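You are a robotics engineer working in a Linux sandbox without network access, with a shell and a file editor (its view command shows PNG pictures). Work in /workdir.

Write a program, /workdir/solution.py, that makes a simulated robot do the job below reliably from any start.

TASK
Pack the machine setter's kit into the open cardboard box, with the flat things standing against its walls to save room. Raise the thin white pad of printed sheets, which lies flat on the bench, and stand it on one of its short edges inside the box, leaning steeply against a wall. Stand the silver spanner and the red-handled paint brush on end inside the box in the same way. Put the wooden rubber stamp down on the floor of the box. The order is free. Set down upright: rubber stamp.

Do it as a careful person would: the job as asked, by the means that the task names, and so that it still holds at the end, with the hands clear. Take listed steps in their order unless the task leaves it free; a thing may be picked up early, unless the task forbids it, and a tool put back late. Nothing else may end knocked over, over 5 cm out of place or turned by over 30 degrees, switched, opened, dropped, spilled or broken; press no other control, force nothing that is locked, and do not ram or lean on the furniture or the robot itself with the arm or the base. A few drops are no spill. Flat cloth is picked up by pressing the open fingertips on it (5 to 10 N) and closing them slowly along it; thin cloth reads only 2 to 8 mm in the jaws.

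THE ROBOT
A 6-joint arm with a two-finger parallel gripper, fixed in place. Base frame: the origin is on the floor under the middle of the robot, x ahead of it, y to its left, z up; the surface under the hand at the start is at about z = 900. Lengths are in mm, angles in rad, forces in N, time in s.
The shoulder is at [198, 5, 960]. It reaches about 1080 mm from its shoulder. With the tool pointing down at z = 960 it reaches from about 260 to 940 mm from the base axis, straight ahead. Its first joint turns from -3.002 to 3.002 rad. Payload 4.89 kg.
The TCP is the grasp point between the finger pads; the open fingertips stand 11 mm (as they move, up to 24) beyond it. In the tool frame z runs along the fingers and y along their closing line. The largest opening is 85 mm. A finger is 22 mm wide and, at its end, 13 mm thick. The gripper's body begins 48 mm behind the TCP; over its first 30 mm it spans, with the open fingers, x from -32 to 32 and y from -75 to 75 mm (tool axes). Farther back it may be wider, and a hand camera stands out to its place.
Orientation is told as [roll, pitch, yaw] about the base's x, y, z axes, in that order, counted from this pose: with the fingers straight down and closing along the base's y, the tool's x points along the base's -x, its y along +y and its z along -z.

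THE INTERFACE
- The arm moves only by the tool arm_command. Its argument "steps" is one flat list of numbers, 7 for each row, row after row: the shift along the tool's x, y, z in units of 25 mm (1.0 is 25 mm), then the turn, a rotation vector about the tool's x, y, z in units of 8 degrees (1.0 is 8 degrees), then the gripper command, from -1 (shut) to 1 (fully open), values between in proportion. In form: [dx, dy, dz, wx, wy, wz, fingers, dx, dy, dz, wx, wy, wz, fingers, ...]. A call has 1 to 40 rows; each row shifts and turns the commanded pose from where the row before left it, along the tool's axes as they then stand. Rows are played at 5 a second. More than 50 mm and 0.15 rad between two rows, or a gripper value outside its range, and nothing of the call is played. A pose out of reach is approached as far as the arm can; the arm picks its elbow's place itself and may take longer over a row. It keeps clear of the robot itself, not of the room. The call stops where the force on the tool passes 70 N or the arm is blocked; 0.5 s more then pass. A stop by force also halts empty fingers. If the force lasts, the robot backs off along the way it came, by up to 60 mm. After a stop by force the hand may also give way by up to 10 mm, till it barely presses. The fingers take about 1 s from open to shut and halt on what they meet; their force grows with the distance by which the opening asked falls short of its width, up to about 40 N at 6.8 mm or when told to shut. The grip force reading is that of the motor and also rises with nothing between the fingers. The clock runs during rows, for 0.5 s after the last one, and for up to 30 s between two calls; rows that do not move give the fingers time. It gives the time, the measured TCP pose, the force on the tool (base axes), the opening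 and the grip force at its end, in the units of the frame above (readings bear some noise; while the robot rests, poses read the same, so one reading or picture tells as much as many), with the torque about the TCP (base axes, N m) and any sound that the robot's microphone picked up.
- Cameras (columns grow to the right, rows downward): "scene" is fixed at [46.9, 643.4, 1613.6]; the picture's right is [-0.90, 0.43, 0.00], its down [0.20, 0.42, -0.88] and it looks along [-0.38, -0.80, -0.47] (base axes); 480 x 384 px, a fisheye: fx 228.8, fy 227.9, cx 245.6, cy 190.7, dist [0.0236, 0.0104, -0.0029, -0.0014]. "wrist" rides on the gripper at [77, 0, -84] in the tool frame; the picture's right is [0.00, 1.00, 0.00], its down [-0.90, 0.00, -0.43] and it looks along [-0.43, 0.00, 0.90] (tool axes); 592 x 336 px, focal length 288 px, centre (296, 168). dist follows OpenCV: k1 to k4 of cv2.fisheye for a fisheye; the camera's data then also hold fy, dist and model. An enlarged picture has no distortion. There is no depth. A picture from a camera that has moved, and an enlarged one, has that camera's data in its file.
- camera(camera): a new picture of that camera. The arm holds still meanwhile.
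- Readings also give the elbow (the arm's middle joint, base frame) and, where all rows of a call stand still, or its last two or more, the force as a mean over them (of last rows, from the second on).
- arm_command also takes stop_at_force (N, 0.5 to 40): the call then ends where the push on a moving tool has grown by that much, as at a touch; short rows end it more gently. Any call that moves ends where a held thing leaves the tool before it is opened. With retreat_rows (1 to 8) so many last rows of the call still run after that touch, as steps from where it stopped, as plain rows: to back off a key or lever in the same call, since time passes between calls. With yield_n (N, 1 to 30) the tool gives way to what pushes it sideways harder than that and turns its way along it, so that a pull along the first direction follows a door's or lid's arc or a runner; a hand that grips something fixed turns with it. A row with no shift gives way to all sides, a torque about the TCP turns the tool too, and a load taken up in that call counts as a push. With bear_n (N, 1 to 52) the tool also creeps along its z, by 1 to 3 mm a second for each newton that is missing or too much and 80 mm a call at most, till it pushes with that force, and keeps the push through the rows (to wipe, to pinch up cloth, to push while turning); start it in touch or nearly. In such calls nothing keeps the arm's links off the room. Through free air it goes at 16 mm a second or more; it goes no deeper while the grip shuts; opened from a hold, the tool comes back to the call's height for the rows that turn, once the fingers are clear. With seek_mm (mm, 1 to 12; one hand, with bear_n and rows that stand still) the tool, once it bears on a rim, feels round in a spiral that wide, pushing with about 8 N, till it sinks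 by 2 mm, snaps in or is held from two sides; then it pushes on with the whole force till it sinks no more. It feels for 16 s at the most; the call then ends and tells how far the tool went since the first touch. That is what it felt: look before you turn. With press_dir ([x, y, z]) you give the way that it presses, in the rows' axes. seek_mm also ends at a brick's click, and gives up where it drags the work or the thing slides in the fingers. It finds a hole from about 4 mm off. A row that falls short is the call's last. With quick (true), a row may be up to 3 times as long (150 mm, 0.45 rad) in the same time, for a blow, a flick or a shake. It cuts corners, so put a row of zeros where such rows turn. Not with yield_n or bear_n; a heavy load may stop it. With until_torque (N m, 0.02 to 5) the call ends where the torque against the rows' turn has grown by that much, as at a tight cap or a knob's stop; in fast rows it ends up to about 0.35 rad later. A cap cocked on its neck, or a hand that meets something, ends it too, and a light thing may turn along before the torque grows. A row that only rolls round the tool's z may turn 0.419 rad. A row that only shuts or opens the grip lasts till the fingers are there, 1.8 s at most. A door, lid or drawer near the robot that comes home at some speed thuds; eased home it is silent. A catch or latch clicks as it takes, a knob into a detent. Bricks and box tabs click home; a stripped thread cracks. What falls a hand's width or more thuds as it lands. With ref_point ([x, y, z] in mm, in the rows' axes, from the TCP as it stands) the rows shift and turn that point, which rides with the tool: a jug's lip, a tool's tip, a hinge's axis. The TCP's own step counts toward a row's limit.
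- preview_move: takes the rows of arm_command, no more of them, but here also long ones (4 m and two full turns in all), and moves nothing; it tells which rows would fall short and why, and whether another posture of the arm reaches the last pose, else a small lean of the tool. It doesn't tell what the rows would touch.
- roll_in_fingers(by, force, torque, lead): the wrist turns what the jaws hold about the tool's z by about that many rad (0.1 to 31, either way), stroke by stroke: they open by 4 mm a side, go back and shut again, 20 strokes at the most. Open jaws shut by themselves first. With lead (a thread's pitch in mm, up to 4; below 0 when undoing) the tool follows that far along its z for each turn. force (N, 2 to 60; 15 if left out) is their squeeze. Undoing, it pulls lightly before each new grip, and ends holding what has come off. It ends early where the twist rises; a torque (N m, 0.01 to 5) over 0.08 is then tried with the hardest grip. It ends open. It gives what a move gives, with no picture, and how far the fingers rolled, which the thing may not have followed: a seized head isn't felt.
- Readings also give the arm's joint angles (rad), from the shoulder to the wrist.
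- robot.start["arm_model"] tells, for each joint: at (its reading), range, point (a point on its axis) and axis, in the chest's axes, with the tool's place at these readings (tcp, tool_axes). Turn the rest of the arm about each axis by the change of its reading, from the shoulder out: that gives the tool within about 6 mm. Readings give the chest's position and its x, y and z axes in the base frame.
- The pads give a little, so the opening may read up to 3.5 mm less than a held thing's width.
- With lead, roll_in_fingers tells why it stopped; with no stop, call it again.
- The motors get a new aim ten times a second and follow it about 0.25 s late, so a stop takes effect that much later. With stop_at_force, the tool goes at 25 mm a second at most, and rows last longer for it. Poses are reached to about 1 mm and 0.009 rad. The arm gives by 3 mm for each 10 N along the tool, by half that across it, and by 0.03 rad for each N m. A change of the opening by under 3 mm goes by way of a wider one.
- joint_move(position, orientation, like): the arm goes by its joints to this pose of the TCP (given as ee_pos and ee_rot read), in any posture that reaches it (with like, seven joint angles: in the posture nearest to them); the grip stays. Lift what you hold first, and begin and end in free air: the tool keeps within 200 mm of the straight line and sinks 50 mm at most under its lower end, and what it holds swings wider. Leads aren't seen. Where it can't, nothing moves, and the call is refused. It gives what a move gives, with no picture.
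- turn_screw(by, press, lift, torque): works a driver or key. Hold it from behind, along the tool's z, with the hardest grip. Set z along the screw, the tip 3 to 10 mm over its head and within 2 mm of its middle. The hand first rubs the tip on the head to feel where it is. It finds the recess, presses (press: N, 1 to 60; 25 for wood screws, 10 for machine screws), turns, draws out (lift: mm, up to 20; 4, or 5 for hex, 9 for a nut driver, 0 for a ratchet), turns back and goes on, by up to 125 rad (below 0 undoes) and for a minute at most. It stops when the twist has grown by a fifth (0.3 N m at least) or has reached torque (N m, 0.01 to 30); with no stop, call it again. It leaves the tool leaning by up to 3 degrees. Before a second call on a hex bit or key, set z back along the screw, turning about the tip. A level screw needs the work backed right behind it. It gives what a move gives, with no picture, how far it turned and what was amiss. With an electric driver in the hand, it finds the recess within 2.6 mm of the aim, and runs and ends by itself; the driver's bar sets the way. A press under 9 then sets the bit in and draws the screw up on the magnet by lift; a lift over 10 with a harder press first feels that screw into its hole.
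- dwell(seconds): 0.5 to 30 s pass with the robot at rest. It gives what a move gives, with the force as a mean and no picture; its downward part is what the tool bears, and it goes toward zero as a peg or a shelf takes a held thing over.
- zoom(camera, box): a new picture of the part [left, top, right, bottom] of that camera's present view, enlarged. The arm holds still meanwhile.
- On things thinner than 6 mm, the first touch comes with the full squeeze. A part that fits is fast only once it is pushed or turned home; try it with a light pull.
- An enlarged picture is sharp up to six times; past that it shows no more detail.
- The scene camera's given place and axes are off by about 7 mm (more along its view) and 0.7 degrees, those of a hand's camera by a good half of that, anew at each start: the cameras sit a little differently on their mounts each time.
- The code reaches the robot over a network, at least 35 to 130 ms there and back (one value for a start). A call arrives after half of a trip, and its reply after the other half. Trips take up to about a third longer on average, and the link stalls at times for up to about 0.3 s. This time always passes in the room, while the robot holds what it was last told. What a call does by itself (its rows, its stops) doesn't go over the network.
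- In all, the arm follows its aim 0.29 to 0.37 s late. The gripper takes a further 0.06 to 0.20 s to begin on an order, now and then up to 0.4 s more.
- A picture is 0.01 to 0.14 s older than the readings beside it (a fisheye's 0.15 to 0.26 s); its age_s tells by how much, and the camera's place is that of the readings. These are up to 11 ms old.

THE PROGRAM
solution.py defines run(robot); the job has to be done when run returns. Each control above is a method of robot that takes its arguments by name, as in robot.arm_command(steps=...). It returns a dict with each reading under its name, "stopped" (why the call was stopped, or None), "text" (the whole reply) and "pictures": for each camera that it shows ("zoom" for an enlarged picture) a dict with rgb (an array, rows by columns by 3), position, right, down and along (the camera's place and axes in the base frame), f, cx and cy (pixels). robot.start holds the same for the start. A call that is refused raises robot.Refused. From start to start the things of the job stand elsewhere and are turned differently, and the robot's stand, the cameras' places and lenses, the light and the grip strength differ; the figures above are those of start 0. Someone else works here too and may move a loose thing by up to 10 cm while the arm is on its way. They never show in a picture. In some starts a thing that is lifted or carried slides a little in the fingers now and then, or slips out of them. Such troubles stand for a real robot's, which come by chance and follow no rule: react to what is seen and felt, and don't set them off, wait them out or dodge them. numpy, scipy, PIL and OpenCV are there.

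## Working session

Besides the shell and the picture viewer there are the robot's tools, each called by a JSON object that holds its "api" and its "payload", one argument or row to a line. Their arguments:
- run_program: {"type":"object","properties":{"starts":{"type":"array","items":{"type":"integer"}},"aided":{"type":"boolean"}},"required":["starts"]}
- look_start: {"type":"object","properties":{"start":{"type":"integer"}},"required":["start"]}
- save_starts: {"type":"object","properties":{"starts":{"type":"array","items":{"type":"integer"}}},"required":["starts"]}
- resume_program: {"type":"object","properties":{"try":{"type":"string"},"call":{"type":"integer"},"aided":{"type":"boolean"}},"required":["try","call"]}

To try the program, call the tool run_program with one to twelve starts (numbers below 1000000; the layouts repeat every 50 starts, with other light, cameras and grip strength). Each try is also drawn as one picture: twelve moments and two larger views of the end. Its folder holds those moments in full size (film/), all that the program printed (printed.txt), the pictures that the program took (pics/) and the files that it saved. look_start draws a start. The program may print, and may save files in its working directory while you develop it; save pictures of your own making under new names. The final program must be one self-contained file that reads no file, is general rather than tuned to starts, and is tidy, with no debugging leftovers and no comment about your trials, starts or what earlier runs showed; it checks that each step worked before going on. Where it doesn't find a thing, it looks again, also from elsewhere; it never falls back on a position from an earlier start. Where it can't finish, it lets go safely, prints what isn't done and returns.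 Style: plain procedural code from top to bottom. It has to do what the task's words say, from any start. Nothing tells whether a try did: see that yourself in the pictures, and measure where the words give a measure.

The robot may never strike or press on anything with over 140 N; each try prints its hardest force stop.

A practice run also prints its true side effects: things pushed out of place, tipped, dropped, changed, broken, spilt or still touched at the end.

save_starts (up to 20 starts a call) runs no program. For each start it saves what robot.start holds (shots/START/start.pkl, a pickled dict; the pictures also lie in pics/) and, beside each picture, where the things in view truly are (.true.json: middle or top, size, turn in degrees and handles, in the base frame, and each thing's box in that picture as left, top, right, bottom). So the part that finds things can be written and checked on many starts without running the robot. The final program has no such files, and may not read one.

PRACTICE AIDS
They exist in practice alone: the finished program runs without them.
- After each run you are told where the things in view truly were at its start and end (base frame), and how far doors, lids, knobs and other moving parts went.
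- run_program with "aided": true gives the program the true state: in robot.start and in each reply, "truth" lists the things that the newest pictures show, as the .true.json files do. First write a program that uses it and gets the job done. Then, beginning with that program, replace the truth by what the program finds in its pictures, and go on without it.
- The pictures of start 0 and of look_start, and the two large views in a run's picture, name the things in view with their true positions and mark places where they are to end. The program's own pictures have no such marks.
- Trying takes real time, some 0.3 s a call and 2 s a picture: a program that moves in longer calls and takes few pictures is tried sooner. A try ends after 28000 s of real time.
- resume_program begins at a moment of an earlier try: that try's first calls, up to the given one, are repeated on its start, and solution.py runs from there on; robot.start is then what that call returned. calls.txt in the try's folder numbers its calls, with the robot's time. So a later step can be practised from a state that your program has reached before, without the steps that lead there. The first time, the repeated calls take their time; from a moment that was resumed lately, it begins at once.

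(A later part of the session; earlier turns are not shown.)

```bash
cd /workdir && cat src/c_find.py src/c_grip.py
```

```text
# ---------------------------------------------------------------- finding things

def ramp(value, low, high):
    return np.clip((value - low) / (high - low), 0, 1)


def warmth(colour):
    """How much each pixel has the hue of wood or cardboard."""
    red, green, blue = np.moveaxis(colour, -1, 0)
    return ramp(red - blue, 0.17, 0.31) * ramp(red - blue, 0.85, 0.72) * ramp(red - green, 0.48, 0.38)


def traits_of(colour, level):
    """Maps of the TRAITS, and two of edge direction, for a picture laid out in cells."""
    red, green, blue = np.moveaxis(colour, -1, 0)
    grey = colour.mean(2)
    dx, dy = (cv2.Sobel(grey, cv2.CV_32F, *order, scale=1 / 8) for order in ((1, 0), (0, 1)))
    power = blur(dx * dx + dy * dy, 1.0)
    tint = blur(blue - (red + green) / 2, 0.8)
    return np.array([
        np.ones_like(grey),
        ramp(red - green, 0.45, 0.75),
        warmth(colour),
        ramp(level - grey, 0.7, 1.1),
        ramp(np.abs(red - blue), 0.25, 0.45),
        ramp(cv2.morphologyEx(tint, cv2.MORPH_TOPHAT, np.ones((9, 9))), 0.03, 0.2),
        ramp(blur(cv2.morphologyEx(grey, cv2.MORPH_BLACKHAT, np.ones((7, 7))), 1.5), 0.015, 0.08),
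        ramp(cv2.morphologyEx(blur(grey, 1.0), cv2.MORPH_BLACKHAT, np.ones((21, 21))), 0.05, 0.5),
        power / (power + 0.025 ** 2),
        blur(dx * dx - dy * dy, 1.0) / (power + 0.025 ** 2),
        blur(2 * dx * dy, 1.0) / (power + 0.025 ** 2)])


def trait_maps(views, plane, half, masks):
    """The traits on a patch of a plane, blended over the views; the last 12 are edges by direction."""
    x, y = np.meshgrid(*(np.arange(-reach, reach + CELL, CELL, np.float32) for reach in half))
    points = placed(plane, np.dstack([x, y, 0 * x]))
    sums = np.zeros((len(TRAITS) + 2,) + x.shape, np.float32)
    for view, mask in zip(views, masks):
        spots = pixels(view, points).astype(np.float32)
        seen = cv2.erode(sample(mask, spots), np.ones((5, 5))) > 0
        if seen.any():
            rows, columns = np.nonzero(seen)
            part = np.s_[max(rows.min() - 8, 0):rows.max() + 8, max(columns.min() - 8, 0):columns.max() + 8]
            far = np.linalg.norm(points[part] - view.pose[:3, 3], axis=-1)
            colour = blur(log_colour(view), max(0.5, 0.4 * CELL * view.lens[0, 0] / far[seen[part]].min()))
            laid_out = cv2.remap(colour, spots[part], None, cv2.INTER_LINEAR, borderMode=cv2.BORDER_REPLICATE)
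            traits = traits_of(laid_out, np.percentile(colour[view.free > 0].mean(1), 80))
            sums[:, part[0], part[1]] += traits * (seen[part] * (1000 / far) ** 4).astype(np.float32)
    maps = sums / np.maximum(sums[0], 1e-6)
    edges = [maps[-2] * np.cos(angle) + maps[-1] * np.sin(angle) for angle in np.arange(12) * np.pi / 6]
    return np.concatenate([maps[:-2], edges]).astype(np.float32)


def outline(name, grown=0.0, count=48):
    """Points (x, y, direction of the normal) round a thing as seen from above."""
    if name in ("spanner", "brush"):
        x = np.linspace(-0.5, 0.5, 60) * SIZE[name][0]
        side = np.column_stack([x, half_width(name, x)])
        corners = np.vstack([side * [1, -1], side[::-1]])
    else:
        half = RIM_HALF if name == "box" else np.array(SIZE[name][:2]) / 2
        corners = np.array([(-1, -1), (1, -1), (1, 1), (-1, 1)]) * half
    corners = np.vstack([corners, corners[0]])
    legs = np.diff(corners, axis=0)
    way = np.concatenate([[0], np.cumsum(np.linalg.norm(legs, axis=1))])
    stops = (np.arange(count) + 0.5) * way[-1] / count
    leg = unit(legs[np.searchsorted(way, stops) - 1])
    normal = np.column_stack([leg[:, 1], -leg[:, 0]])
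    points = np.column_stack([np.interp(stops, way, values) for values in corners.T]) + grown * normal
    return np.column_stack([points, np.arctan2(normal[:, 1], normal[:, 0])])


def probe_rows(cues):
    """One row for each spot of each cue (trait, weight, spots, ...); the spots share their cue's weight."""
    return np.array([(*spot, (*TRAITS, "edge").index(trait), weight / len(spots), *more)
                     for trait, weight, spots, *more in cues for spot in spots])


def looks_of(name):
    """What a thing looks like from above: rows of x, y, direction, trait and weight."""
    def patch(xs, ys):
        return block(xs, ys, [0])

    rim = outline(name)
    if name == "box":
        cues = [("warm", 0.7, outline(name, -3)), ("warm", -0.7, outline(name, 3)), ("warm", 0.3, outline(name, -15)),
                ("warm", -0.3, outline(name, 15))]
    elif name == "spanner":
        body = patch(range(-60, 61, 10), [0])
        ends = patch([-106, -99, 101, 108], [-5, 0, 5])
        cues = [("edge", 0.5, rim), ("shade", 0.2, body), ("shade", 0.2, patch([-78, -75], [-1.5, 1.5])),
                ("busy", 0.1, patch([64, 72, 80], [-11, 11])), ("busy", -0.5, outline(name, 13)), ("shade", -0.4, ends),
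                ("vivid", -0.5, body), ("dark", -0.2, body)]
    elif name == "brush":
        cues = [("edge", 0.3, rim), ("red", 0.4, outline(name, -6)[rim[:, 0] < 9]), ("red", -0.3, outline(name, 6)),
                ("dark", 0.3, patch([59, 82, 104], [-19, 0, 19])), ("dark", -0.3, outline(name, 6)),
                ("red", -0.1, patch([21, 46], [-15, 0, 15])), ("dark", -0.1, patch([21, 46], [-15, 0, 15]))]
    else:
        text = np.vstack([patch([-58, -46, 14, 26], range(-40, 21, 12)), patch(range(-60, 61, 12), [36])])
        blank = np.vstack([patch([-12, -2, 62], range(-40, 21, 12)), patch([48], [-40, -28, 8, 20])])
        cues = [("edge", 0.45, rim), ("spine", 0.2, patch(range(-66, 67, 12), [51])), ("ink", 0.35, text),
                ("ink", -0.35, blank), ("vivid", -0.5, text), ("dark", -0.5, text)]
    return probe_rows(cues)


def probes_at(looks, yaw):
    """Cell offsets and map numbers of a thing's probes when it is turned by yaw."""
    direction = np.round((looks[:, 2] + yaw) * 12 / np.pi) % 12
    layers = looks[:, 3] + np.where(looks[:, 3] == len(TRAITS), direction, 0)
    return looks[:, :2] @ turn(EZ, yaw)[:2, :2].T / CELL, layers.astype(int)


def match(looks, views, masks, plane, half, bonus=0.0):
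    """The best (likeness, pose) of a thing that has these looks in the plane, its middle within `half` of the origin.

    A pose close to the plane's own frame is preferred by the bonus.
    """
    border = int(np.linalg.norm(looks[:, :2], axis=1).max() / (2 * CELL)) + 2
    half = (np.ceil(np.array(half) / (2 * CELL)) + border) * 2 * CELL
    maps = trait_maps(views, plane, half, masks)
    coarse = np.array([cv2.pyrDown(layer) for layer in maps])
    height, width = np.array(coarse.shape[1:]) - 2 * border
    best, best_yaw = np.full((height, width), -1, np.float32), np.zeros((height, width))
    for yaw in np.arange(0, 360, 4) * DEG:
        offsets, layers = probes_at(looks, yaw)
        score = np.zeros_like(best)
        for (u, v), layer, weight in zip(np.round(offsets / 2).astype(int) + border, layers, looks[:, 4]):
            cv2.scaleAdd(coarse[layer, v:v + height, u:u + width], weight, score, score)
        best_yaw[score > best] = yaw
        best = np.maximum(best, score)
    seeds = [np.zeros(3)]
    for _ in range(3):
        v, u = np.unravel_index(best.argmax(), best.shape)
        seeds += [np.array([*((np.array([u, v]) + border) * 2 * CELL - half), 60 * (best_yaw[v, u] - flip)])
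                  for flip in (0, np.pi)]
        cv2.circle(best, (int(u), int(v)), 8, -1, -1)

    def probe(x, layers):
        spots = probes_at(looks, x[2] / 60)[0] + (x[:2] + half) / CELL
        return ndimage.map_coordinates(maps, [layers, spots[:, 1], spots[:, 0]], order=1)

    found = []
    for seed in seeds:
        layers = probes_at(looks, seed[2] / 60)[1]
        fit = climb(lambda x: probe(x, layers) @ looks[:, 4], seed, 2.0)
        likeness = probe(fit, layers) @ looks[:, 4] / max(probe(fit, 0 * layers) @ np.maximum(looks[:, 4], 0), 0.6)
        close = np.hypot(*fit[:2]) < 12 and abs(wrap(fit[2] / 60)) < 0.15
        found.append((likeness + bonus * close, likeness, plane @ flat_pose(*fit[:2], 0, fit[2] / 60)))
    return max(found, key=lambda entry: entry[0])[1:]


def climb(worth, start, step):
    """The nearest summit of a function."""
    simplex = start + np.vstack([0 * start, step * np.eye(len(start))])
    options = dict(initial_simplex=simplex, xatol=0.05, fatol=1e-4)
    return minimize(lambda x: -worth(x), start, method="Nelder-Mead", options=options).x


STAMP_RESTS = [pose(39 * EZ), pose(16.5 * EZ, turn(EX, 89 * DEG)), pose(24 * EZ, turn(EY, 103 * DEG))]


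def stamp_shape(view, T):
    """Mask of the pixels that the stamp would fill."""
    ring = np.array([heading(angle) for angle in np.arange(8) * np.pi / 4])
    knob = [ring * KNOB_RADIUS * np.cos(lift) + (KNOB_Z + KNOB_RADIUS * np.sin(lift)) * EZ
            for lift in np.array([-0.6, 0, 0.6, 1.2])]
    shape = np.zeros(view.free.shape, np.uint8)
    for part in (block((-31, 31), (-16, 16), (-36, -17)), np.vstack([7 * ring - 17 * EZ, 10 * ring + 10 * EZ]), np.vstack(knob)):
        blot(shape, view, placed(T, part), 1)
    return shape


def stamp_likeness(cuts, T):
    """How much more wood the views show within the stamp's outline than just round it."""
    sums = np.zeros(4)
    for cut in cuts:
        shape = stamp_shape(cut, T)
        ring = cv2.dilate(shape, np.ones((7, 7))) - shape
        sums += [np.vdot(area, values) for area in (shape, ring) for values in (cut.wood, cut.free)]
    return sums[0] / max(sums[1], 350 * len(cuts)) - sums[2] / max(sums[3], 1)


def cut_out(view, wood, mask, point):
    """The surroundings of a point in a view, at a fixed scale."""
    scale = np.linalg.norm(point - view.pose[:3, 3]) / view.lens[0, 0] / CELL
    warp = np.diag([scale, scale, 1])
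    warp[:2, 2] = 55 - scale * pixels(view, point)
    wood, free = (cv2.warpAffine(np.float32(image), warp[:2], (110, 110)) for image in (wood * mask, mask))
    return SimpleNamespace(pose=view.pose, lens=warp @ view.lens, wood=wood, free=free)


def match_stamp(views, masks, woods, ground, allowed, rests):
    """The likeliest (likeness, pose) of the stamp on the level `ground`, at a place that is allowed."""
    seeds = []
    for view, mask, wood in zip(views, masks, woods):
        blobs = cv2.morphologyEx(np.uint8(wood > 0.5) * mask, cv2.MORPH_OPEN, np.ones((3, 3)))
        _, _, stats, middles = cv2.connectedComponentsWithStats(blobs)
        for area, point in zip(stats[1:, 4], at_height(view, middles[1:], ground + 30)):
            area *= (within(view.pose, point)[2] / view.lens[0, 0]) ** 2
            if 900 < area < 7000 and allowed(point) and all(np.linalg.norm(point - seed) > 15 for seed in seeds):
                seeds.append(point)
    found = [(0.0, None)]
    for seed in seeds:
        order = np.argsort([np.linalg.norm(view.pose[:3, 3] - seed) for view in views])
        cuts = [cut_out(views[k], woods[k], masks[k], seed) for k in order]
        cuts = [cut for cut in cuts if cut.free[40:70, 40:70].mean() > 0.4][:4]
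        trials = [(stamp_likeness(cuts, flat_pose(*seed[:2], ground, yaw) @ rest), yaw, rest)
                  for rest in rests for yaw in np.arange(12) * np.pi / 6]
        for likeness, yaw, rest in sorted(trials, key=lambda trial: -trial[0])[:4]:
            if likeness > 0.25:
                def stand(x):
                    return flat_pose(x[0], x[1], ground, x[2] / 25) @ rest
                T = stand(climb(lambda x: stamp_likeness(cuts, stand(x)), np.array([*seed[:2], 25 * yaw]), 5.0))
                found.append((stamp_likeness(cuts, T), T))
    return max(found, key=lambda entry: entry[0])


def beside_box(view):
    """Mask of the pixels that neither the hand nor the box hides."""
    across = np.linspace(-1, 1, 9)
    walls = block(*np.outer(RIM_HALF + 3, across), np.linspace(0, RIM_Z - BENCH_Z, 6))
    flaps = block(*np.outer(BOX_HALF + BOX_SKIRT, across), [95])
    mask = view.free.copy()
    blot(mask, view, placed(job.box, np.vstack([walls, flaps])), 0)
    return mask


def beside_held(view):
    """Mask of the pixels that neither the hand nor what it holds hides."""
    mask = view.free.copy()
    if job.held:
        corners = block(*np.outer(np.array(SIZE[job.held]) / 2 + 6, (-1, 1)))
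        blot(mask, view, placed(view.tool @ job.grip, corners), 0)
    return mask


def close_looks(name):
    """What the spanner or the brush looks like from near: rows of x, y, direction, trait, weight and z."""
    def circle(x, radius, span=np.pi):
        angles = np.pi + np.linspace(-span, span, 14)
        return np.column_stack([x + radius * np.cos(angles), radius * np.sin(angles), angles])

    rim = outline(name, 0, 120)
    if name == "spanner":
        cues = [("edge", 0.45, rim[np.abs(rim[:, 0] + 5) < 55], 0.5), ("edge", 0.3, rim[rim[:, 0] > 50], 0.5),
                ("edge", 0.15, circle(-76.5, 10.5, 1.7), 3), ("edge", 0.2, circle(-76.5, 6.5), 1)]
    else:
        handle = (rim[:, 0] > -100) & (rim[:, 0] < 12)
        across = np.arange(-18, 19, 4)
        cues = [("edge", 0.4, rim[rim[:, 0] > -100], 1.5), ("edge", 0.1, circle(-96.5, 13, 1.3), 6),
                ("edge", 0.1, block([14], across, [0]), 8.5), ("edge", 0.05, circle(-97.5, 4), 6),
                ("red", 0.25, outline(name, -2, 120)[handle], 1.5), ("red", -0.25, outline(name, 2, 120)[handle], 1.5),
                ("red", 0.1, block([11.5], across, [0]), 8.5), ("red", -0.1, block([16.5], across, [0]), 8.5)]
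    return probe_rows(cues)


def fit_close(name, views, poses_for, grids, costs):
    """The likeliest (likeness, numbers) for the spanner or the brush, among the poses that rows of numbers stand for.

    poses_for(view, numbers) gives the poses in the base frame. grids holds the values to try for each
    number, and costs how much less likely a unit of it is.
    """
    looks = close_looks(name)
    points = looks[:, [0, 1, 5]]
    ahead = points + np.column_stack([-np.sin(looks[:, 2]), np.cos(looks[:, 2]), 0 * looks[:, 2]])
    maps = []
    for view in views:
        traits = traits_of(blur(log_colour(view), 1.0), 0)
        maps.append(np.dstack(traits[[0, 1, -2, -1]]) * view.free[..., None])

    def likeness(numbers):
        total = 0
        for view, layers in zip(views, maps):
            poses = poses_for(view, numbers)
            spots = pixels(view, placed(poses, points))
            u, v = np.moveaxis(unit(pixels(view, placed(poses, ahead)) - spots), -1, 0)
            seen, red, straight, diagonal = np.moveaxis(sample(layers, spots), -1, 0)
            edge = straight * (v * v - u * u) - diagonal * 2 * u * v + 0.35 * (1 - seen)
            total = total + np.where(looks[:, 3] == len(TRAITS), edge, red) @ looks[:, 4]
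        return total / len(views) - np.abs(numbers) @ costs

    steps = np.array([grid[1] - grid[0] for grid in grids])
    trials = np.array(list(product(*grids)))
    scores = np.concatenate([likeness(part) for part in np.array_split(trials, len(trials) // 1000 + 1)])
    fits = [climb(lambda x: likeness(x[None] * steps)[0], trial / steps, 0.7) * steps for trial in trials[np.argsort(-scores)[:6]]]
    return max(((likeness(fit[None])[0], fit) for fit in fits), key=lambda entry: entry[0])


def grip_seen(views):
    """How the spanner or the brush now sits in the fingers, in which it can pivot and slide: (likeness, grip)."""
    pivot = pose(within(job.grip, [0, 0, tip_z(job.width) - 4]) * EX)
    centred = pose(job.grip[:3, 3] * [1, 0, 1], tool_axes(job.grip[:3, 2] * [1, 0, 1], job.grip[:3, 1] * EY))

    def grips(numbers):
        pitch, yaw, along, aside = numbers.T
        swing = pose(np.zeros(3), turn(EY, pitch * DEG) @ turn(EZ, yaw * DEG))
        return centred @ pivot @ swing @ pose(np.outer(along, EX) + np.outer(aside, EY)) @ np.linalg.inv(pivot)

    grids = [np.arange(-24, 25, 3), np.arange(-4, 5, 2), np.arange(-27, 28, 3), np.arange(-1, 2)]
    likeness, numbers = fit_close(job.held, views, lambda view, numbers: view.tool @ grips(numbers), grids, [0.002, 0.003, 0.001, 0.01])
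    job.dbg = numbers
    return likeness, grips(numbers[None])[0]
```

```bash
cd /workdir && cat src/d_1know.py src/d_2plan.py
```

```text
# ---------------------------------------------------------------- keeping track of the bench

def on_bench(points, margin=0.0):
    depth, along = np.moveaxis(within(job.bench, points)[..., :2], -1, 0)
    return (depth > margin) & (along > job.bench_ends[0] + margin) & (along < job.bench_ends[1] - margin)


def map_clutter():
    """Keep of the surveyed points those that belong to neither the box nor the kit, as columns on the bench."""
    keep = from_box(job.points) > 6
    for name, T in job.things.items():
        balls = moved_balls(T, thing_balls(name))
        gaps, nearest = cKDTree(balls[:, :2]).query(job.points[:, :2])
        keep &= gaps - balls[nearest, 3] > 11
    job.points = job.points[keep]
    cells = np.unique(np.round(job.points / [4, 4, 8]), axis=0) * [4, 4, 8]
    columns = np.vstack([cells - drop * EZ for drop in range(0, 190, 8)])
    job.clutter = cKDTree(np.unique(columns[columns[:, 2] > BENCH_Z], axis=0))


def spot(name, views, middle, half):
    """The pose of a thing of the kit on the bench within `half` of the frame `middle`, or None."""
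    masks = [beside_box(view) for view in views]
    if name == "stamp":
        def allowed(point):
            return on_bench(point, -10) and np.all(np.abs(within(middle, point)[:2]) < np.add(half, 20))
        woods = [warmth(blur(log_colour(view), 0.7)) for view in views]
        likeness, T = match_stamp(views, masks, woods, BENCH_Z, allowed, STAMP_RESTS)
    else:
        plane = flat_pose(*middle[:2, 3], BENCH_Z + FACE_Z[name], yaw_of(middle))
        likeness, _, T = match(name, views, plane, half, masks)[0]
        T[2, 3] = BENCH_Z + SIZE[name][2] / 2
    log("spot", name, likeness, T)
    return T if likeness > SURE[name] else None


def spot_box(views, middle, half):
    likeness, _, T = match("box", views, flat_pose(*middle[:2, 3], RIM_Z, yaw_of(middle)), half)[0]
    log("spot", "box", likeness, T)
    if likeness < SURE["box"]:
        return None
    return flat_pose(*T[:2, 3], BENCH_Z, yaw_of(middle) + wrap(2 * (yaw_of(T) - yaw_of(middle))) / 2)


def whole_bench():
    return job.bench @ pose([260, job.bench_ends.mean(), 0]), (260, np.ptp(job.bench_ends) / 2)


def survey():
    """Find the bench, the box, the kit and the clutter."""
    job.gap = SHUT
    for azimuth in (0, 0.5, -0.5):
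        views = [sweep_to(620 * heading(azimuth), -6 * DEG)]
        if find_bench(views):
            break
    else:
        raise Setback("the bench was not found")
    job.box = None
    for shift in (0, 45):
        views += survey_views(shift)
        calibrate(views)
        balance_white(views)
        for view in views:
            view.free = hand_free(view, SHUT)
        find_bench(views)
        job.box = spot_box(views, *whole_bench())
        if job.box is not None:
            break
    else:
        raise Setback("the box was not found")
    for name in SIZE:
        T = spot(name, views, *whole_bench())
        if T is not None:
            job.things[name] = T
    points = surface_points(views, [beside_box(view) for view in views])
    points = points[(points[:, 2] > BENCH_Z + 10) & on_bench(points, -12)]
    job.points = points[cKDTree(points).query(points, 14)[0][:, -1] < 9]
    map_clutter()


def look_at(target, height, square=None, aside=np.zeros(3)):
    """A picture of a point from about so high above it, if possible with the picture's top along `square`."""
    inward = unit((ARM_BASE - target) * [1, 1, 0])
    plans = []
    for lower, nearer, top in product((0, 40, 80), (0, 35, 100, 200, 300), np.arange(12) * np.pi / 6):
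        top = top + (0 if square is None else square)
        goal = camera_pose(target + aside + (height - lower) * EZ + nearer * inward, target, heading(top), 9 * DEG)
        Q = joints_for(goal[None])
        if Q is not None:
            askew = 0 if square is None else abs(np.sin(top - square))
            cost = lower / 10 + nearer / 8 + 7 * askew + 1.5 * np.linalg.norm(Q[0] - job.joints)
            plans.append((cost, [([goal], job.width, job.held, job.grip if job.held else None)], goal))
    goal = best_plan(plans, 15, 30)
    if goal is None:
        raise Setback("there is no place to look from")
    travel(goal)
    return snap()


def check_box():
    """Look down into the box and bring its pose, and that of what is in it, up to date."""
    for height in (330, 330, 380):
        view = look_at(job.box[:3, 3] + (RIM_Z - BENCH_Z) * EZ, height, yaw_of(job.box) + np.pi / 2)
        box = spot_box([view], job.box, (130, 130))
        if box is not None:
            change, moved = box @ np.linalg.inv(job.box), np.linalg.norm(box[:2, 3] - job.box[:2, 3])
            job.things.update({name: change @ job.things[name] for name in job.packed})
            job.box = box
            if moved < 25:
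                return view
    raise Setback("the box was not found again")


def search(name):
    """Look for a thing round its last place, then all over the bench."""
    last = job.things.get(name)
    T = None
    if last is not None:
        T = spot(name, [look_at(last[:3, 3], 460)], last, (220, 220))
    if T is None:
        look_at(placed(job.bench, [[150, 500, 0]])[0], 520)
        T = spot(name, survey_views(job.dice.uniform(-45, 45)), *whole_bench())
    if T is None:
        raise Setback(f"the {name} was not found")
    job.things[name] = T
    map_clutter()


def look_again(name):
    """Look at a thing from just over it; tells whether it is still about where it was thought to be."""
    last = job.things[name]
    T = spot(name, [snap()], last, (60, 60))
    if T is None:
        search(name)
        return False
    if name in ("pad", "stamp") and T[:3, 0] @ last[:3, 0] < 0 and T[2, 2] > 0.9:
        T = T @ pose([0, 0, 0], turn(EZ, np.pi))
    job.things[name] = T
    return np.linalg.norm(T[:3, 3] - last[:3, 3]) < 12 and T[:3, 0] @ last[:3, 0] > (0.9 if name == "stamp" else 0.99)


# ---------------------------------------------------------------- planning

def slanted(toward, tilt, camera_up=True):
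    """Tool axes that lean `tilt` from straight down toward a level direction, with the fingers level."""
    side = np.cross(EZ, toward)
    return tool_axes(toward * np.sin(tilt) - EZ * np.cos(tilt), -side if camera_up else side)


def side_grasp(name, at, end, tilt, camera_up):
    """The tool's pose in the frame of the spanner or the brush, its fingertips astride it on the bench."""
    corner = [-11 if camera_up else 11, 0, tip_z(open_for(name, at))]
    return tool_at(np.array([at, 0, -SIZE[name][2] / 2]), corner, slanted(end * EX, tilt * DEG, camera_up))


def grasps(name, for_box):
    """Ways to grip a thing, to put it into the box or just to shift it: (cost, kind, tool pose in its frame)."""
    if name == "stamp":
        for tilt, azimuth in product((0, 18, 30) if for_box else (0, 20, 32, 42, 52, 62), np.arange(24) * np.pi / 12):
            askew = abs(np.sin(azimuth))
            grasp = tool_at(KNOB_Z * EZ, [0, 0, -1], slanted(heading(azimuth), tilt * DEG))
            yield tilt / 6 + 3 * askew, (tilt, round(askew)), grasp
    elif for_box:
        for (end, at, cost), tilt in product(HOLDS[name], (40, 33, 47)):
            yield cost + abs(tilt - 40) / 2, (end, tilt), side_grasp(name, at, end, tilt, True)
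    else:
        for (rank, at), end, tilt in product(enumerate(BALANCE[name]), (1, -1), (0, 15, 30)):
            yield 5 * rank + tilt / 5, None, side_grasp(name, at + end * 11 * (tilt == 0) * -1, end, tilt, True)


def open_for(name, x):
    return 62.0 if name == "stamp" else 2 * half_width(name, x) + 25


def wall_spots():
    """Places at the foot of the box's walls: (outward direction, point, whether the wall is a long one, offset)."""
    for wall in range(4):
        out = heading(yaw_of(job.box) + wall * np.pi / 2)
        middle = job.box[:3, 3] + out * BOX_HALF[wall % 2] + (FLOOR_Z - BENCH_Z) * EZ
        for offset in (0, 15, -15, 30, -30, 42, -42) if wall % 2 else (0, 12, -12):
            yield out, middle + offset * np.cross(EZ, out), wall % 2 == 1, offset


def leaning(name, foot, out, lean, end=1, face=1):
    """The pose of a thing that stands on its `end` with its lower edge at `foot`, leaning outward."""
    up, inward = EZ * np.cos(lean) + out * np.sin(lean), EZ * np.sin(lean) - out * np.cos(lean)
    axes = np.column_stack([-end * up, np.cross(face * inward, -end * up), face * inward])
    return pose(foot + up * SIZE[name][0] / 2 + inward * SIZE[name][2] / 2, axes)


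def plan_stand(grip, least):
    """Where to set the stamp down: tool poses from over the box to the floor."""
    plans = []
    for x, y, yaw in product((0, 20, -20, 40, -40), (0, 15, -15), np.arange(24) * np.pi / 12):
        T = job.box @ flat_pose(x, y, FLOOR_Z - BENCH_Z + SIZE["stamp"][2] / 2, yaw)
        low = T @ np.linalg.inv(grip)
        way = [shifted(low, 225 * EZ), low]
        cost = abs(x) / 8 + abs(y) / 3 + 6 * abs(np.sin(yaw))
        plans.append((cost, [(way, 55, "stamp", grip, True)], SimpleNamespace(way=way, rest=T)))
    return best_plan(plans, least)


def plan_lean(name, grip, least):
    """Where to lean the spanner or the brush: tool poses from over the box to the wall, and away again."""
    end = np.sign(grip[:3, 0] @ grip[:3, 3])
    reach = min(SIZE[name][0] * np.sin(LEAN), (RIM_Z - FLOOR_Z) * np.tan(LEAN))
    gap = 2 * half_width(name, np.linalg.inv(grip)[0, 3]) + 14
    plans = []
    for out, point, long_wall, offset in wall_spots():
        rest = leaning(name, point - out * (reach + 2.5), out, LEAN, end)
        low = rest @ np.linalg.inv(grip)
        clear = -out * (14 if SIZE[name][0] < RIM_Z - FLOOR_Z else 5)
        way = [shifted(low, 225 * EZ + clear), shifted(low, 20 * EZ + clear), shifted(low, 9 * EZ), low]
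        back = shifted(low, -28 * low[:3, 2])
        away = [low, back, shifted(back, 130 * EZ)]
        cost = abs(offset) / 10 + (0 if long_wall else 4) + crowding(point, 110)
        plans.append((cost, [(way, gap, name, grip, True), (away, gap, name, None, True)],
                      SimpleNamespace(way=way, away=away, gap=gap, rest=rest, out=out)))
    return best_plan(plans, least)


def crowding(point, within_mm):
    """A cost for standing near what already leans in the box."""
    return sum(max(0, within_mm - np.linalg.norm(job.things[name][:2, 3] - point[:2])) / 3
               for name in job.packed if name != "stamp")


def tip_over(foot, out, side):
    """Tool poses in which the inner finger tips the pad from leaning inward to past upright, and withdraws."""
    axes = tool_axes(out * np.sin(PAD_TILT) - EZ * np.cos(PAD_TILT), side * out)
    poses = []
    for share in np.linspace(0, 1, 8):
        lean = PAD_TILT - share * (PAD_TILT + 5.5 * DEG)
        tip = foot - 3 * out + (EZ * np.cos(lean) - out * np.sin(lean)) * (122 + 13 * share)
        poses.append(tool_at(tip, [0, -side * PAD_GAP / 2, tip_z(PAD_GAP)], axes))
    return poses + [shifted(poses[-1], 25 * EZ), shifted(poses[-1], 130 * EZ)]


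def plan_pad(grip, least):
    """Where to lean the pad: it goes down tilted away from the wall, which leaves room for the hand."""
    plans = []
    for (out, point, long_wall, offset), side in product(wall_spots(), (1, -1)):
        foot = point - PAD_FOOT * out
        axes = tool_axes(out * np.sin(PAD_TILT) - EZ * np.cos(PAD_TILT), side * out)
        low = tool_at(foot + EZ, placed(grip, [[SIZE["pad"][0] / 2, 0, 0]])[0], axes)
        way = [shifted(low, 225 * EZ - 10 * out), shifted(low, 12 * EZ), low]
        rest = leaning("pad", foot + 3 * out, out, np.arcsin((PAD_FOOT - 3) / SIZE["pad"][0]))
        cost = abs(offset) / 10 + (6 if long_wall else 0) + crowding(point, 110)
        legs = [(way, PAD_GAP, "pad", grip, True), (tip_over(foot, out, side), PAD_GAP, "pad", None, True)]
        plans.append((cost, legs, SimpleNamespace(way=way, rest=rest, out=out, side=side)))
    return best_plan(plans, least)


def plan_place(name, grip, least):
    if name == "stamp":
        return plan_stand(grip, least)
    return plan_pad(grip, least) if name == "pad" else plan_lean(name, grip, least)


def plan_grasp(name, T, least, dearest=np.inf, for_box=True):
    """The best tool pose, in the thing's frame, that can take it at T and also put it where it is to go."""
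    plans = []
    for cost, kind, grasp in grasps(name, for_box):
        gap = open_for(name, grasp[0, 3])
        legs = [([T @ grasp, shifted(T @ grasp, HOVER * EZ)], gap, name, np.linalg.inv(grasp), True)]
        if cost <= dearest:
            plans.append((cost, legs, (kind, grasp)))
    while (choice := best_plan(plans, least)) is not None:
        if not for_box or plan_place(name, np.linalg.inv(choice[1]), min(least, 7)) is not None:
            return choice[1]
        plans = [plan for plan in plans if plan[2][0] != choice[0]]
    return None


def plan_set_down(name, grip, choosy=True):
    """Where on the bench to put a held thing, if choosy so that it can be taken well from there."""
    gap = open_for(name, np.linalg.inv(grip)[0, 3])
    for _, goal in open_places(name):
        low = goal @ np.linalg.inv(grip)
        way = [shifted(low, HOVER * EZ), low]
        if free_place(name, goal) and room_along(way, gap, name, grip, True) > 12:
            if not choosy or plan_grasp(name, goal, 16, 5) is not None:
                return SimpleNamespace(way=way, gap=gap, rest=goal)
    return None


def presses(name):
    """Ways to put both fingertips on a flat thing: (cost, tool pose in the thing's frame)."""
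    top, across = (3 * EZ, EX) if name == "pad" else (EZ, EY)
    for tilt, side, camera_up in product((0, 15, 28), (1, -1), (True, False)):
        if tilt or camera_up:
            edge = 0 if tilt == 0 else -11 if camera_up else 11
            axes = slanted(side * across, tilt * DEG, camera_up)
            yield tilt / 4 + (0 if camera_up else 8), tool_at(top, [edge, 0, tip_z(PRESS_GAP)], axes)


def pinch_way(T, side):
    """Tool poses that bring the jaws round the pad's overhanging end and raise it into line with them."""
    along = T[:3, 0]
    z, up = along * np.cos(PINCH) - EZ * np.sin(PINCH), along * np.sin(PINCH) + EZ * np.cos(PINCH)
    axes, length = tool_axes(z, side * up), SIZE["pad"][0]
    far_end = T[:3, 3] + along * length / 2 - 3 * EZ
    poses = []
    for share in np.linspace(0, 1, 6):
        slope = share * (PINCH - 5.5 * DEG)
        near_end = far_end - length * (along * np.cos(slope) - EZ * np.sin(slope))
        poses.append(tool_at(near_end, [0, side * (5 * (1 - share) - PINCH_GAP / 2), tip_z(PINCH_GAP) - 28], axes))
    back = shifted(poses[0], -45 * z)
    return [shifted(back, 90 * EZ), back] + poses


def pad_grip(side):
    return pose([0, 0, 73.5], np.column_stack([EZ, side * EX, side * EY]))


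def plan_pinch(T, least):
    """The tool's way to pinch the pad where it lies, with the pad's x pointing onto the bench; or None."""
    plans = []
    for side in (1, -1):
        way = pinch_way(T, side)
        lifted = shifted(way[-1], 40 * EZ + 40 * T[:3, 0])
        legs = [(way, PINCH_GAP, "pad", None, True), ([way[-1], lifted], 6, "pad", pad_grip(side), True)]
        plans.append((0, legs, SimpleNamespace(way=way, lifted=lifted, grip=pad_grip(side))))
    return best_plan(plans, least)


def open_places(name, on_edge=False):
    """Poses for a thing along the front of the bench or over its edge, nearest first, with their cost."""
    T, z = job.things[name], SIZE[name][2] / 2
    alongs = np.arange(job.bench_ends[0] + 120, job.bench_ends[1] - 120, 35)
    if on_edge:
        goals = [(abs(yaw) / 4, flat_pose(26 * np.cos(yaw * DEG), along, z, (yaw + flip) * DEG))
                 for along, yaw, flip in product(alongs, (0, 15, -15, 25, -25), (0, 180))]
    else:
        goals = [(cost, flat_pose(depth, along, z, yaw)) for (depth, cost), along, yaw
                 in product(((100, 3), (150, 0), (200, 0)), alongs[::2], np.arange(12) * np.pi / 6)]
    goals = [(cost, job.bench @ goal) for cost, goal in goals]
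    goals = [(cost + np.linalg.norm(goal[:3, 3] - T[:3, 3]) / 30 + 3 * abs(wrap(yaw_of(goal) - yaw_of(T))), goal)
             for cost, goal in goals if np.any(np.abs(within(job.box, goal[:3, 3])[:2]) > BOX_HALF + 90)]
    return sorted(goals, key=lambda entry: entry[0])


def bench_room(name, poses):
    """For each of these poses of a thing, its distance from the box, the clutter and the rest of the kit."""
    balls = thing_balls(name)
    points = placed(poses, balls[:, :3])
    return (np.minimum(from_box(points), from_others(points, name)) - balls[:, 3]).min(-1)


def free_place(name, T):
    return bench_room(name, T[None])[0] > 25


def inward_pad(T):
    return T if T[:3, 0] @ job.bench[:3, 0] > 0 else T @ pose([0, 0, 0], turn(EZ, np.pi))


def slides_freely(name, stations):
    room = bench_room(name, line(stations))
    return np.all(room >= np.minimum(room[0] - 1.5 + np.arange(len(room)), 12))


def plan_slide(name, least):
    """How to slide a thing to where it can be taken: (tool pose in its frame, its poses on the way), or None."""
    T = job.things[name]
    usable = [(cost, press) for cost, press in presses(name)
              if room_along([T @ press, shifted(T @ press, HOVER * EZ)], PRESS_GAP, name, None, True) >= least]
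    for _, goal in open_places(name, name == "pad")[:260] if usable else []:
        ways = [[T, goal]] + [[T, pose(T[:3, 3] + share * (goal[:3, 3] - T[:3, 3]), axes), goal]
                              for share, axes in ((0.6, T[:3, :3]), (0.0, goal[:3, :3]))]
        ways = [way for way in ways if slides_freely(name, way)]
        if not ways:
            continue
        if name == "pad":
            if plan_pinch(inward_pad(goal), least + 8) is None:
                continue
        elif plan_grasp(name, goal, least + 8, 5) is None:
            continue
        plans = [(cost + 2 * len(way), [(list(line(way) @ press) + [shifted(goal @ press, 130 * EZ)], PRESS_GAP, name, None, True)],
                  (press, way)) for (cost, press), way in product(usable, ways)]
        choice = best_plan(plans, least)
        if choice is not None:
            return choice
    return None


def overhangs(T):
    """Whether the pad lies with one end far enough over the edge to be pinched."""
    slant = abs(T[:3, 0] @ job.bench[:3, 0])
    return slant > 0.85 and 8 < within(job.bench, T[:3, 3])[0] / slant < 34


def next_move(name):
    """What to do next with a thing on the bench: (kind of move, its plan), or None if the hand has no room."""
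    T = job.things[name]
    for least, dearest in ((10, 8), (4, np.inf)):
        if name == "pad":
            if overhangs(T) and (plan := plan_pinch(inward_pad(T), least)) is not None:
                return "pinch", plan
        elif (grasp := plan_grasp(name, T, least, dearest)) is not None:
            return "take", grasp
        elif (grasp := plan_grasp(name, T, least, for_box=False)) is not None:
            if plan_set_down(name, np.linalg.inv(grasp)) is not None:
                return "shift", grasp
        if name in ("pad", "spanner") and (plan := plan_slide(name, least)) is not None:
            return "slide", plan
    return None
```

```bash
cd /workdir && cat src/d_3act.py src/x_dev.py src/dv.py src/t7.py src/t11.py src/v5.py src/v6.py
```

```text
# ---------------------------------------------------------------- handling

def lowest_tip():
    """The height of the lowest corner of the fingertips."""
    return placed(job.tool, block((-11, 11), (-job.width / 2, job.width / 2), [tip_z(job.width)]))[:, 2].min()


def touch_down(goal, level):
    """Bring the fingertips down on a surface; tells whether it was at the expected level."""
    go(shifted(goal, 22 * EZ))
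    if play(line([job.aim, shifted(goal, 4 * EZ)], 4.0)[1:], stop_at_force=4) is None:
        feel_down(9)
    log("touch", lowest_tip() - level)
    return abs(lowest_tip() - level) < 2.5


def rise(by):
    """Go straight up by as much of this as the arm can."""
    for height in np.linspace(by, by / 4, 4):
        if joints_for(shifted(job.aim, height * EZ)[None]) is not None:
            return go(shifted(job.aim, height * EZ))


def slide(name, press, way):
    """Slide a flat thing along the bench under the fingertips."""
    job.gap = PRESS_GAP
    travel(shifted(job.things[name] @ press, HOVER * EZ))
    if not look_again(name):
        return
    start = job.things[name]
    if touch_down(start @ press, BENCH_Z + 6):
        play([job.aim] * 4, bear_n=12, press_dir=list(-job.aim[2, :3]))
        poses = line([start] + way[1:], 10, 0.05)[1:] @ press
        poses[:, 2, 3] = job.aim[2, 3]
        for first in range(0, len(poses), 40):
            if play(poses[first:first + 40], bear_n=12, press_dir=list(-job.aim[2, :3])):
                break
        job.things[name] = job.tool @ np.linalg.inv(press)
    go(shifted(job.aim, 12 * EZ), step=5)
    rise(120)
    look_again(name)


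def take(name, grasp):
    """Grip the stamp, the spanner or the brush and lift it; tells whether it is in the hand."""
    job.gap = open_for(name, grasp[0, 3])
    travel(shifted(job.things[name] @ grasp, HOVER * EZ))
    if not look_again(name):
        return False
    goal = job.things[name] @ grasp
    if name == "stamp":
        width = 2 * KNOB_RADIUS
        there = play(line([job.aim, goal], 6)[1:], stop_at_force=4) is None
    else:
        width = job.gap - 25
        there = touch_down(goal, BENCH_Z)
        go(shifted(job.aim, (0.7 - (tip_z(width) - tip_z(job.gap)) * goal[2, 2]) * EZ))
    gap = job.gap
    if there:
        set_gap(SHUT, 8)
        log("shut", job.width, width)
    if not there or abs(job.width - width) > 6:
        set_gap(gap)
        rise(HOVER)
        look_again(name)
        return False
    job.held, job.held_width, job.grip = name, job.width, np.linalg.inv(job.tool) @ job.things[name]
    log("held", snap())
    go(shifted(job.aim, 15 * EZ), step=5)
    go(shifted(job.aim, (HOVER - 15) * EZ), step=12)
    log("lifted", snap())
    return True


def pinch(plan):
    """Pinch the pad's overhanging end and lift it; tells whether it is in the hand."""
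    job.gap = PINCH_GAP
    travel(plan.way[0])
    go(plan.way[1])
    log("prepinch", snap())
    go(plan.way[2], step=8)
    go(*plan.way[3:], step=6)
    set_gap(SHUT, 4)
    log("shut", job.width, 6)
    if abs(job.width - SIZE["pad"][2]) > 3:
        set_gap(PINCH_GAP, 6)
        go(*plan.way[::-1], step=10)
        search("pad")
        return False
    job.held, job.held_width, job.grip = "pad", job.width, plan.grip
    log("held", snap())
    go(plan.lifted, step=10)
    log("lifted", snap())
    return True


def pick_up(name):
    """Get a thing from the bench into the hand, moving it to a better place first where that is needed."""
    if name not in job.things:
        search(name)
    for _ in range(8):
        move = next_move(name)
        if move is None:
            raise Setback(f"the hand has no room to take the {name}")
        kind, plan = move
        log("move", name, kind)
        if kind == "slide":
            slide(name, *plan)
        elif pinch(plan) if kind == "pinch" else take(name, plan):
            if kind != "shift":
                return
            set_down(name)
    raise Setback(f"the {name} could not be gripped")


def set_down(name):
    """Put the held thing down on the bench."""
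    plan = plan_set_down(name, job.grip) or plan_set_down(name, job.grip, False)
    if plan is None:
        raise Setback(f"the bench has no room for the {name}")
    travel(plan.way[0])
    go(shifted(plan.way[1], 8 * EZ), step=12)
    feel_down(14, 2.0)
    if name != "stamp":
        go(shifted(job.aim, 0.7 * EZ))
    let_go(plan.gap, 6)
    job.things[name] = plan.rest
    rise(HOVER)


def let_go(gap, pace=3.0):
    job.things[job.held], job.held = job.tool @ job.grip, None
    set_gap(gap, pace)


def put_in(name):
    """Carry the held thing into the box and leave it there."""
    plan = plan_place(name, job.grip, 10) or plan_place(name, job.grip, 3)
    if plan is None:
        raise Setback(f"the box has no room for the {name}")
    travel(plan.way[0])
    log("over", snap())
    go(*plan.way[1:-1], shifted(plan.way[-1], 8 * EZ))
    touched = feel_down(22, 2.0)
    log("floor", touched, job.tool[2, 3] - plan.way[-1][2, 3], snap())
    if name == "stamp":
        let_go(55)
        go(plan.way[0])
    elif name == "pad":
        foot = job.tool[:3, 3] + job.tool[:3, 2] * (FLOOR_Z + 1 - job.tool[2, 3]) / job.tool[2, 2]
        foot[2] = FLOOR_Z
        let_go(PAD_GAP)
        poses = tip_over(foot, plan.out, plan.side)
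        go(*poses[1:-1], step=5)
        go(poses[-1])
    else:
        let_go(plan.gap)
        go(shifted(job.aim, plan.away[1][:3, 3] - plan.away[0][:3, 3]), step=10)
        go(plan.away[2])
    job.things[name] = plan.rest
    job.packed.append(name)


def run(robot):
    job.__dict__.update(robot=robot, camera_fix=np.eye(4), calibrated=False, cast=0, held=None, things={}, packed=[],
                        gap=OPEN, dice=np.random.default_rng(1))
    note(robot.start)
    job.aim = job.tool
    survey()
    check_box()
    for name in ("stamp", "brush", "spanner", "pad"):
        for _ in range(3):
            try:
                pick_up(name)
                put_in(name)
                job.gap = OPEN
                check_box()
                break
            except Setback as setback:
                log("setback", name, str(setback), snap())
                if job.held and holding():
                    return
                if job.held:
                    job.things[name], job.held = job.tool @ job.grip, None
                    job.things[name] = flat_pose(*job.things[name][:2, 3], BENCH_Z, 0)
                    try:
                        rise(100)
                        search(name)
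                    except Setback as setback:
                        log("setback", name, str(setback))
                        break


# ---- development wrapper
import pickle, time, traceback
NAMES={"pad of moulding recipe sheets":"pad","open cardboard box":"box","carton":"floor","spanner":"spanner","paint brush":"brush","rubber stamp":"stamp"}
DEV=SimpleNamespace(views=[],truth={},lines=[],others={},n=0)
def tp(t): return np.array(t.get('centre',t.get('top')),float)
def snap():
    r=job.robot.camera(camera="wrist"); v=view_of(r["pictures"]["wrist"]); v.truth=r.get('truth'); v.width=job.width
    v.n=len(DEV.views); DEV.views.append(v); v.held=job.held; v.grip=getattr(job,'grip',None); v.box=getattr(job,'box',None); v.things=dict(job.things); v.packed=list(job.packed)
    v.tr={}
    for t in v.truth or []:
        k=NAMES.get(t['name'])
        if k:
            old=DEV.truth.get(k); DEV.truth[k]=t; v.tr[k]=t
            if old is not None and k!=job.held and k!='floor' and np.linalg.norm(tp(t)-tp(old))>2.5: log('MOVED',k,tp(old),old.get('yaw'),'->',tp(t),t.get('yaw'),'tilt',t.get('tilt'),'pic',v.n)
    return v
def fmt(a):
    if isinstance(a,SimpleNamespace):
        s=f'pic{a.n} w={a.width}'
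        t=a.tr.get(a.held)
        if t: s+=f" inhand {within(a.tool,tp(t)).round(1)} model {a.grip[:3,3].round(1)} tilt {t.get('tilt')} z {t.get('foot_top_z')}"
        return s
    if isinstance(a,np.ndarray): return str(a.round(1)) if a.shape!=(4,4) else f'[{a[0,3]:.1f} {a[1,3]:.1f} {a[2,3]:.1f} y{np.degrees(yaw_of(a)):.1f}]'
    if isinstance(a,(float,np.floating)): return f'{a:.2f}'
    return str(a)
def log(*a):
    s=' '.join(fmt(x) for x in a)
    if a[0]=='spot' and a[3] is not None:
        t=DEV.truth.get('floor' if a[1]=='box' else a[1]); m=180 if a[1] in('box','stamp') else 360
        if t: s+=f" err {within(flat_pose(*tp(t),t['yaw']*DEG),a[3][:3,3])[:2].round(1)} {(np.degrees(yaw_of(a[3]))-t['yaw']+m/2)%m-m/2:.1f}"
        s+=f' pic{len(DEV.views)-1}'
    if a[0] in('move','over'): s+=f' call{DEV.n}'; pickle.dump(state(),open(f'state{DEV.n}.pkl','wb'))
    DEV.lines.append(f"{job.reply['t']:6.1f} {s}")
class Spy:
    def __init__(s,r): s.r=r; s.start=r.start; s.Refused=r.Refused
    def __getattr__(s,k):
        def f(**kw):
            DEV.n+=1; r=getattr(s.r,k)(**kw)
            if k=='arm_command':
                st=r.get('stopped'); snd=[v for kk,v in r.items() if 'sound' in kk and v]
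                if (st and not('stop_at_force' in kw and 'grown' in st)) or snd: DEV.lines.append(f"{r['t']:6.1f} call{DEV.n} STOP {st} {snd} rows {len(kw['steps'])//7} p {r['ee_pos']}")
                if not DEV.others: DEV.others=1; DEV.lines.append(str(list(r)))
                if r.get('truth') and job.held:
                    t=[t for t in r['truth'] if NAMES.get(t['name'])==job.held]
                    if t: DEV.lines.append(f"{r['t']:6.1f} live {t[0]}")
            return r
        return f
def state(): return {k:v for k,v in job.__dict__.items() if k not in('robot','reply','dbg')}
_run=run
def run(robot):
    t0=time.process_time(); robot=Spy(robot)
    try: _run(robot)
    except Exception: log('CRASH',traceback.format_exc())
    log('cpu',time.process_time()-t0)
    open('log.txt','w').write('\n'.join(DEV.lines)+'\n')
    st=state()
    pickle.dump(dict(views=DEV.views,job=st),open('dump.pkl','wb'))
    for l in DEV.lines:
        if 'CRASH' in l or 'setback' in l: print(l[-300:])
    print({k:(t.get('tilt'),t.get('foot_top_z')) for k,t in DEV.truth.items() if k in SIZE})
import sys,pickle,time
sys.path.insert(0,'/workdir/src')
import numpy as np, cv2
NAMES={"pad of moulding recipe sheets":"pad","open cardboard box":"box","carton":"floor","spanner":"spanner","paint brush":"brush","rubber stamp":"stamp"}
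def load(n,job):
    d=pickle.load(open(f'/workdir/data/cal{n}.pkl','rb'))
    job.__dict__.update(camera_fix=d['fix'],calibrated=True,things={},bench=d['bench'],bench_ends=d['ends'],width=0,held=None)
    import lib; lib.balance_white(d['views'])
    tr={}
    for v in d['views']:
        for t in v.truth or []:
            if t['name'] in NAMES: tr[NAMES[t['name']]]=t
    return d['views'],d['pts'],tr
def why(stations,gap,name=None,grip=None,touching=False):
    import lib as L
    Q=L.joints_for(L.line(stations))
    if Q is None: return 'unreachable'
    poses,corners=L.arm_frames(Q); spots=np.linspace(0,1,7)[:,None]
    links=[corners[:,i,None]*(1-spots)+corners[:,i+1,None]*spots for i in range(5)]
    hand,tips=L.hand_balls(gap),L.finger_balls(gap)
    if grip is not None: tips=np.vstack([tips,L.moved_balls(grip,L.thing_balls(name))])
    balls=np.vstack([tips,hand]); points=np.concatenate([L.placed(poses,balls[:,:3])]+links,1)
    radii=np.concatenate([balls[:,3],np.repeat([62,62,50,55,48],7)])
    out=[]
    for k,f in (('bench',L.from_bench(points)),('box',L.from_box(points)),('other',L.from_others(points,name))):
        f=f-radii
        if touching and k!='other': f[:,:len(tips)]=np.inf
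        i,j=np.unravel_index(f.argmin(),f.shape)
        out.append((f[i,j],f"{k} {f[i,j]:.0f} row {i}/{len(Q)} {balls[j].round() if j<len(balls) else 'link%d'%((j-len(balls))//7)} at {L.within(L.job.bench,points[i,j]).round()}"))
    return min(out)[1]+f' total {L.room_at(Q,gap,name,grip,touching).min():.0f}'
def setup(n):
    import lib as L; job=L.job
    views,pts,tr=load(n,job)
    t=tr.get('floor') or tr['box']; c=t.get('centre',t.get('top')); job.box=L.flat_pose(c[0],c[1],900,np.radians(t['yaw']))
    job.things={k:L.flat_pose(*tr[k]['centre'],np.radians(tr[k]['yaw'])) for k in L.SIZE}; job.packed=[]
    points=pts[(pts[:,2]>910)&L.on_bench(pts,-12)]; job.points=points[L.cKDTree(points).query(points,14)[0][:,-1]<9]
    job.points=job.points[(L.from_box(job.points)>25)&(np.abs(L.within(job.box,job.points)[:,:2])>L.BOX_HALF).any(1)]
    L.map_clutter()
    return views,tr
from dv import *
from lib import *
def d(T): return None if T is None else (round(T[0,3]), round(np.degrees(np.arccos(-T[2,2]))), 'up' if T[2,0]>=-1e-6 else 'down')
def b(w): return (*within(job.bench,w[:3,3])[:2].round().tolist(),round(np.degrees(wrap(yaw_of(w)-yaw_of(job.bench)))))
for n in sys.argv[1:]:
    setup(n)
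    for name in ('stamp','brush','spanner','pad'):
        t0=time.time(); o=f'{n} {name} {b(job.things[name])} '
        for _ in range(3):
            m=next_move(name)
            if m is None: o+='NONE'; break
            k,p=m
            if k=='slide': job.things[name]=p[1][-1]; o+=f'slide {d(p[0])} {len(p[1])} {b(p[1][-1])} '
            elif k=='shift': job.things[name]=plan_set_down(name,np.linalg.inv(p)).rest; o+=f'shift {d(p)} {b(job.things[name])} '
            else:
                grip=p.grip if k=='pinch' else np.linalg.inv(p); o+=f'{k} {d(p) if k=="take" else ""} '
                q=plan_place(name,grip,7) or plan_place(name,grip,3)
                o+=f'place {"NONE" if q is None else within(job.box,q.rest[:3,3])[:2].round()}'
                if q: job.things[name]=q.rest; job.packed.append(name)
                break
        print(o,round(time.time()-t0,1),flush=True)
from dv import *
import lib as L
from lib import *
V=[]
for r in sys.argv[1:]:
    d=pickle.load(open(f'/workdir/runs/{r}/dump.pkl','rb'))
    V+=[(v,d['job']['cast']) for v in d['views'] if v.held=='brush' and v.held in v.tr and v.width>5 and v.tr[v.held]['foot_top_z'][0]>915]
def looks(g,tz,tw,fx,hw):
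    def circle(x, radius, span=np.pi):
        angles = np.pi + np.linspace(-span, span, 14)
        return np.column_stack([x + radius * np.cos(angles), radius * np.sin(angles), angles])
    name='brush'; rim=outline(name,g,120); handle = (rim[:, 0] > -100) & (rim[:, 0] < 12); across = np.arange(-18, 19, 4)
    return probe_rows([("edge", 0.35, rim[rim[:, 0] > -100], 1.5), ("edge", tw, circle(-96.5, 13, 1.3), tz),
                ("edge", 0.1, block([fx], across, [0]), 8.5), ("edge", hw, circle(-97.5, 4), tz),
                ("red", 0.25, outline(name, g-2, 120)[handle], 1.5), ("red", -0.25, outline(name, g+2, 120)[handle], 1.5),
                ("red", 0.1, block([fx-2.5], across, [0]), 8.5), ("red", -0.1, block([fx+2.5], across, [0]), 8.5)])
for p in ((-0.5,6,0.1,14,0.05),(-0.5,8,0.15,14,0.05),(-0.5,10,0.15,14,0.0),(-0.5,8,0.15,12,0.0),(-0.5,8,0.15,16,0.0),(-0.8,8,0.15,14,0.0),(-0.5,4,0.15,14,0.0)):
    L.close_looks=lambda n: looks(*p); E=[]
    for v,c in V:
        job.cast=c; job.held,job.grip,job.width=v.held,v.grip,v.width; t=v.tr['brush']
        s,g=grip_seen([v]); T=v.tool@g; e=within(T,t['centre']); tl=np.degrees(np.arcsin(abs(T[2,0]))); tl=tl if T[2,2]>0 else 180-tl
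        if t['tilt']<3: tl=-np.degrees(np.arcsin(T[2,0]))*np.sign(T[:3,0]@v.tool[:3,2])
        E.append((s,e[0],e[2],tl-t['tilt']))
    print(p,np.mean(E,0).round(2),np.std(E,0).round(2),np.abs(E).max(0).round(1),flush=True)
from dv import *
rows=[]
for spec in sys.argv[1:]:
    r,ns=spec.split(':'); d=pickle.load(open(f'/workdir/runs/{r}/dump.pkl','rb'))
    rows.append(np.hstack([cv2.resize(d['views'][int(n)].rgb,None,fx=0.62,fy=0.62,interpolation=cv2.INTER_AREA) for n in ns.split(',')]))
cv2.imwrite('/workdir/tmp.png',np.vstack(rows)[...,::-1])
from dv import *
import lib as L
rows=[]
for r in sys.argv[1:]:
    d=pickle.load(open(f'/workdir/runs/{r}/dump.pkl','rb')); vs=d['views']
    pick=[next(v for v in vs if len(v.packed)==k) for k in (1,2,3,4) if any(len(v.packed)==k for v in vs)]
    ims=[v.rgb[:280,116:476] for v in pick]
    rows.append(np.hstack(ims+[0*ims[0]]*(4-len(ims))))
cv2.imwrite('/workdir/tmp.png',np.vstack(rows)[...,::-1])
```

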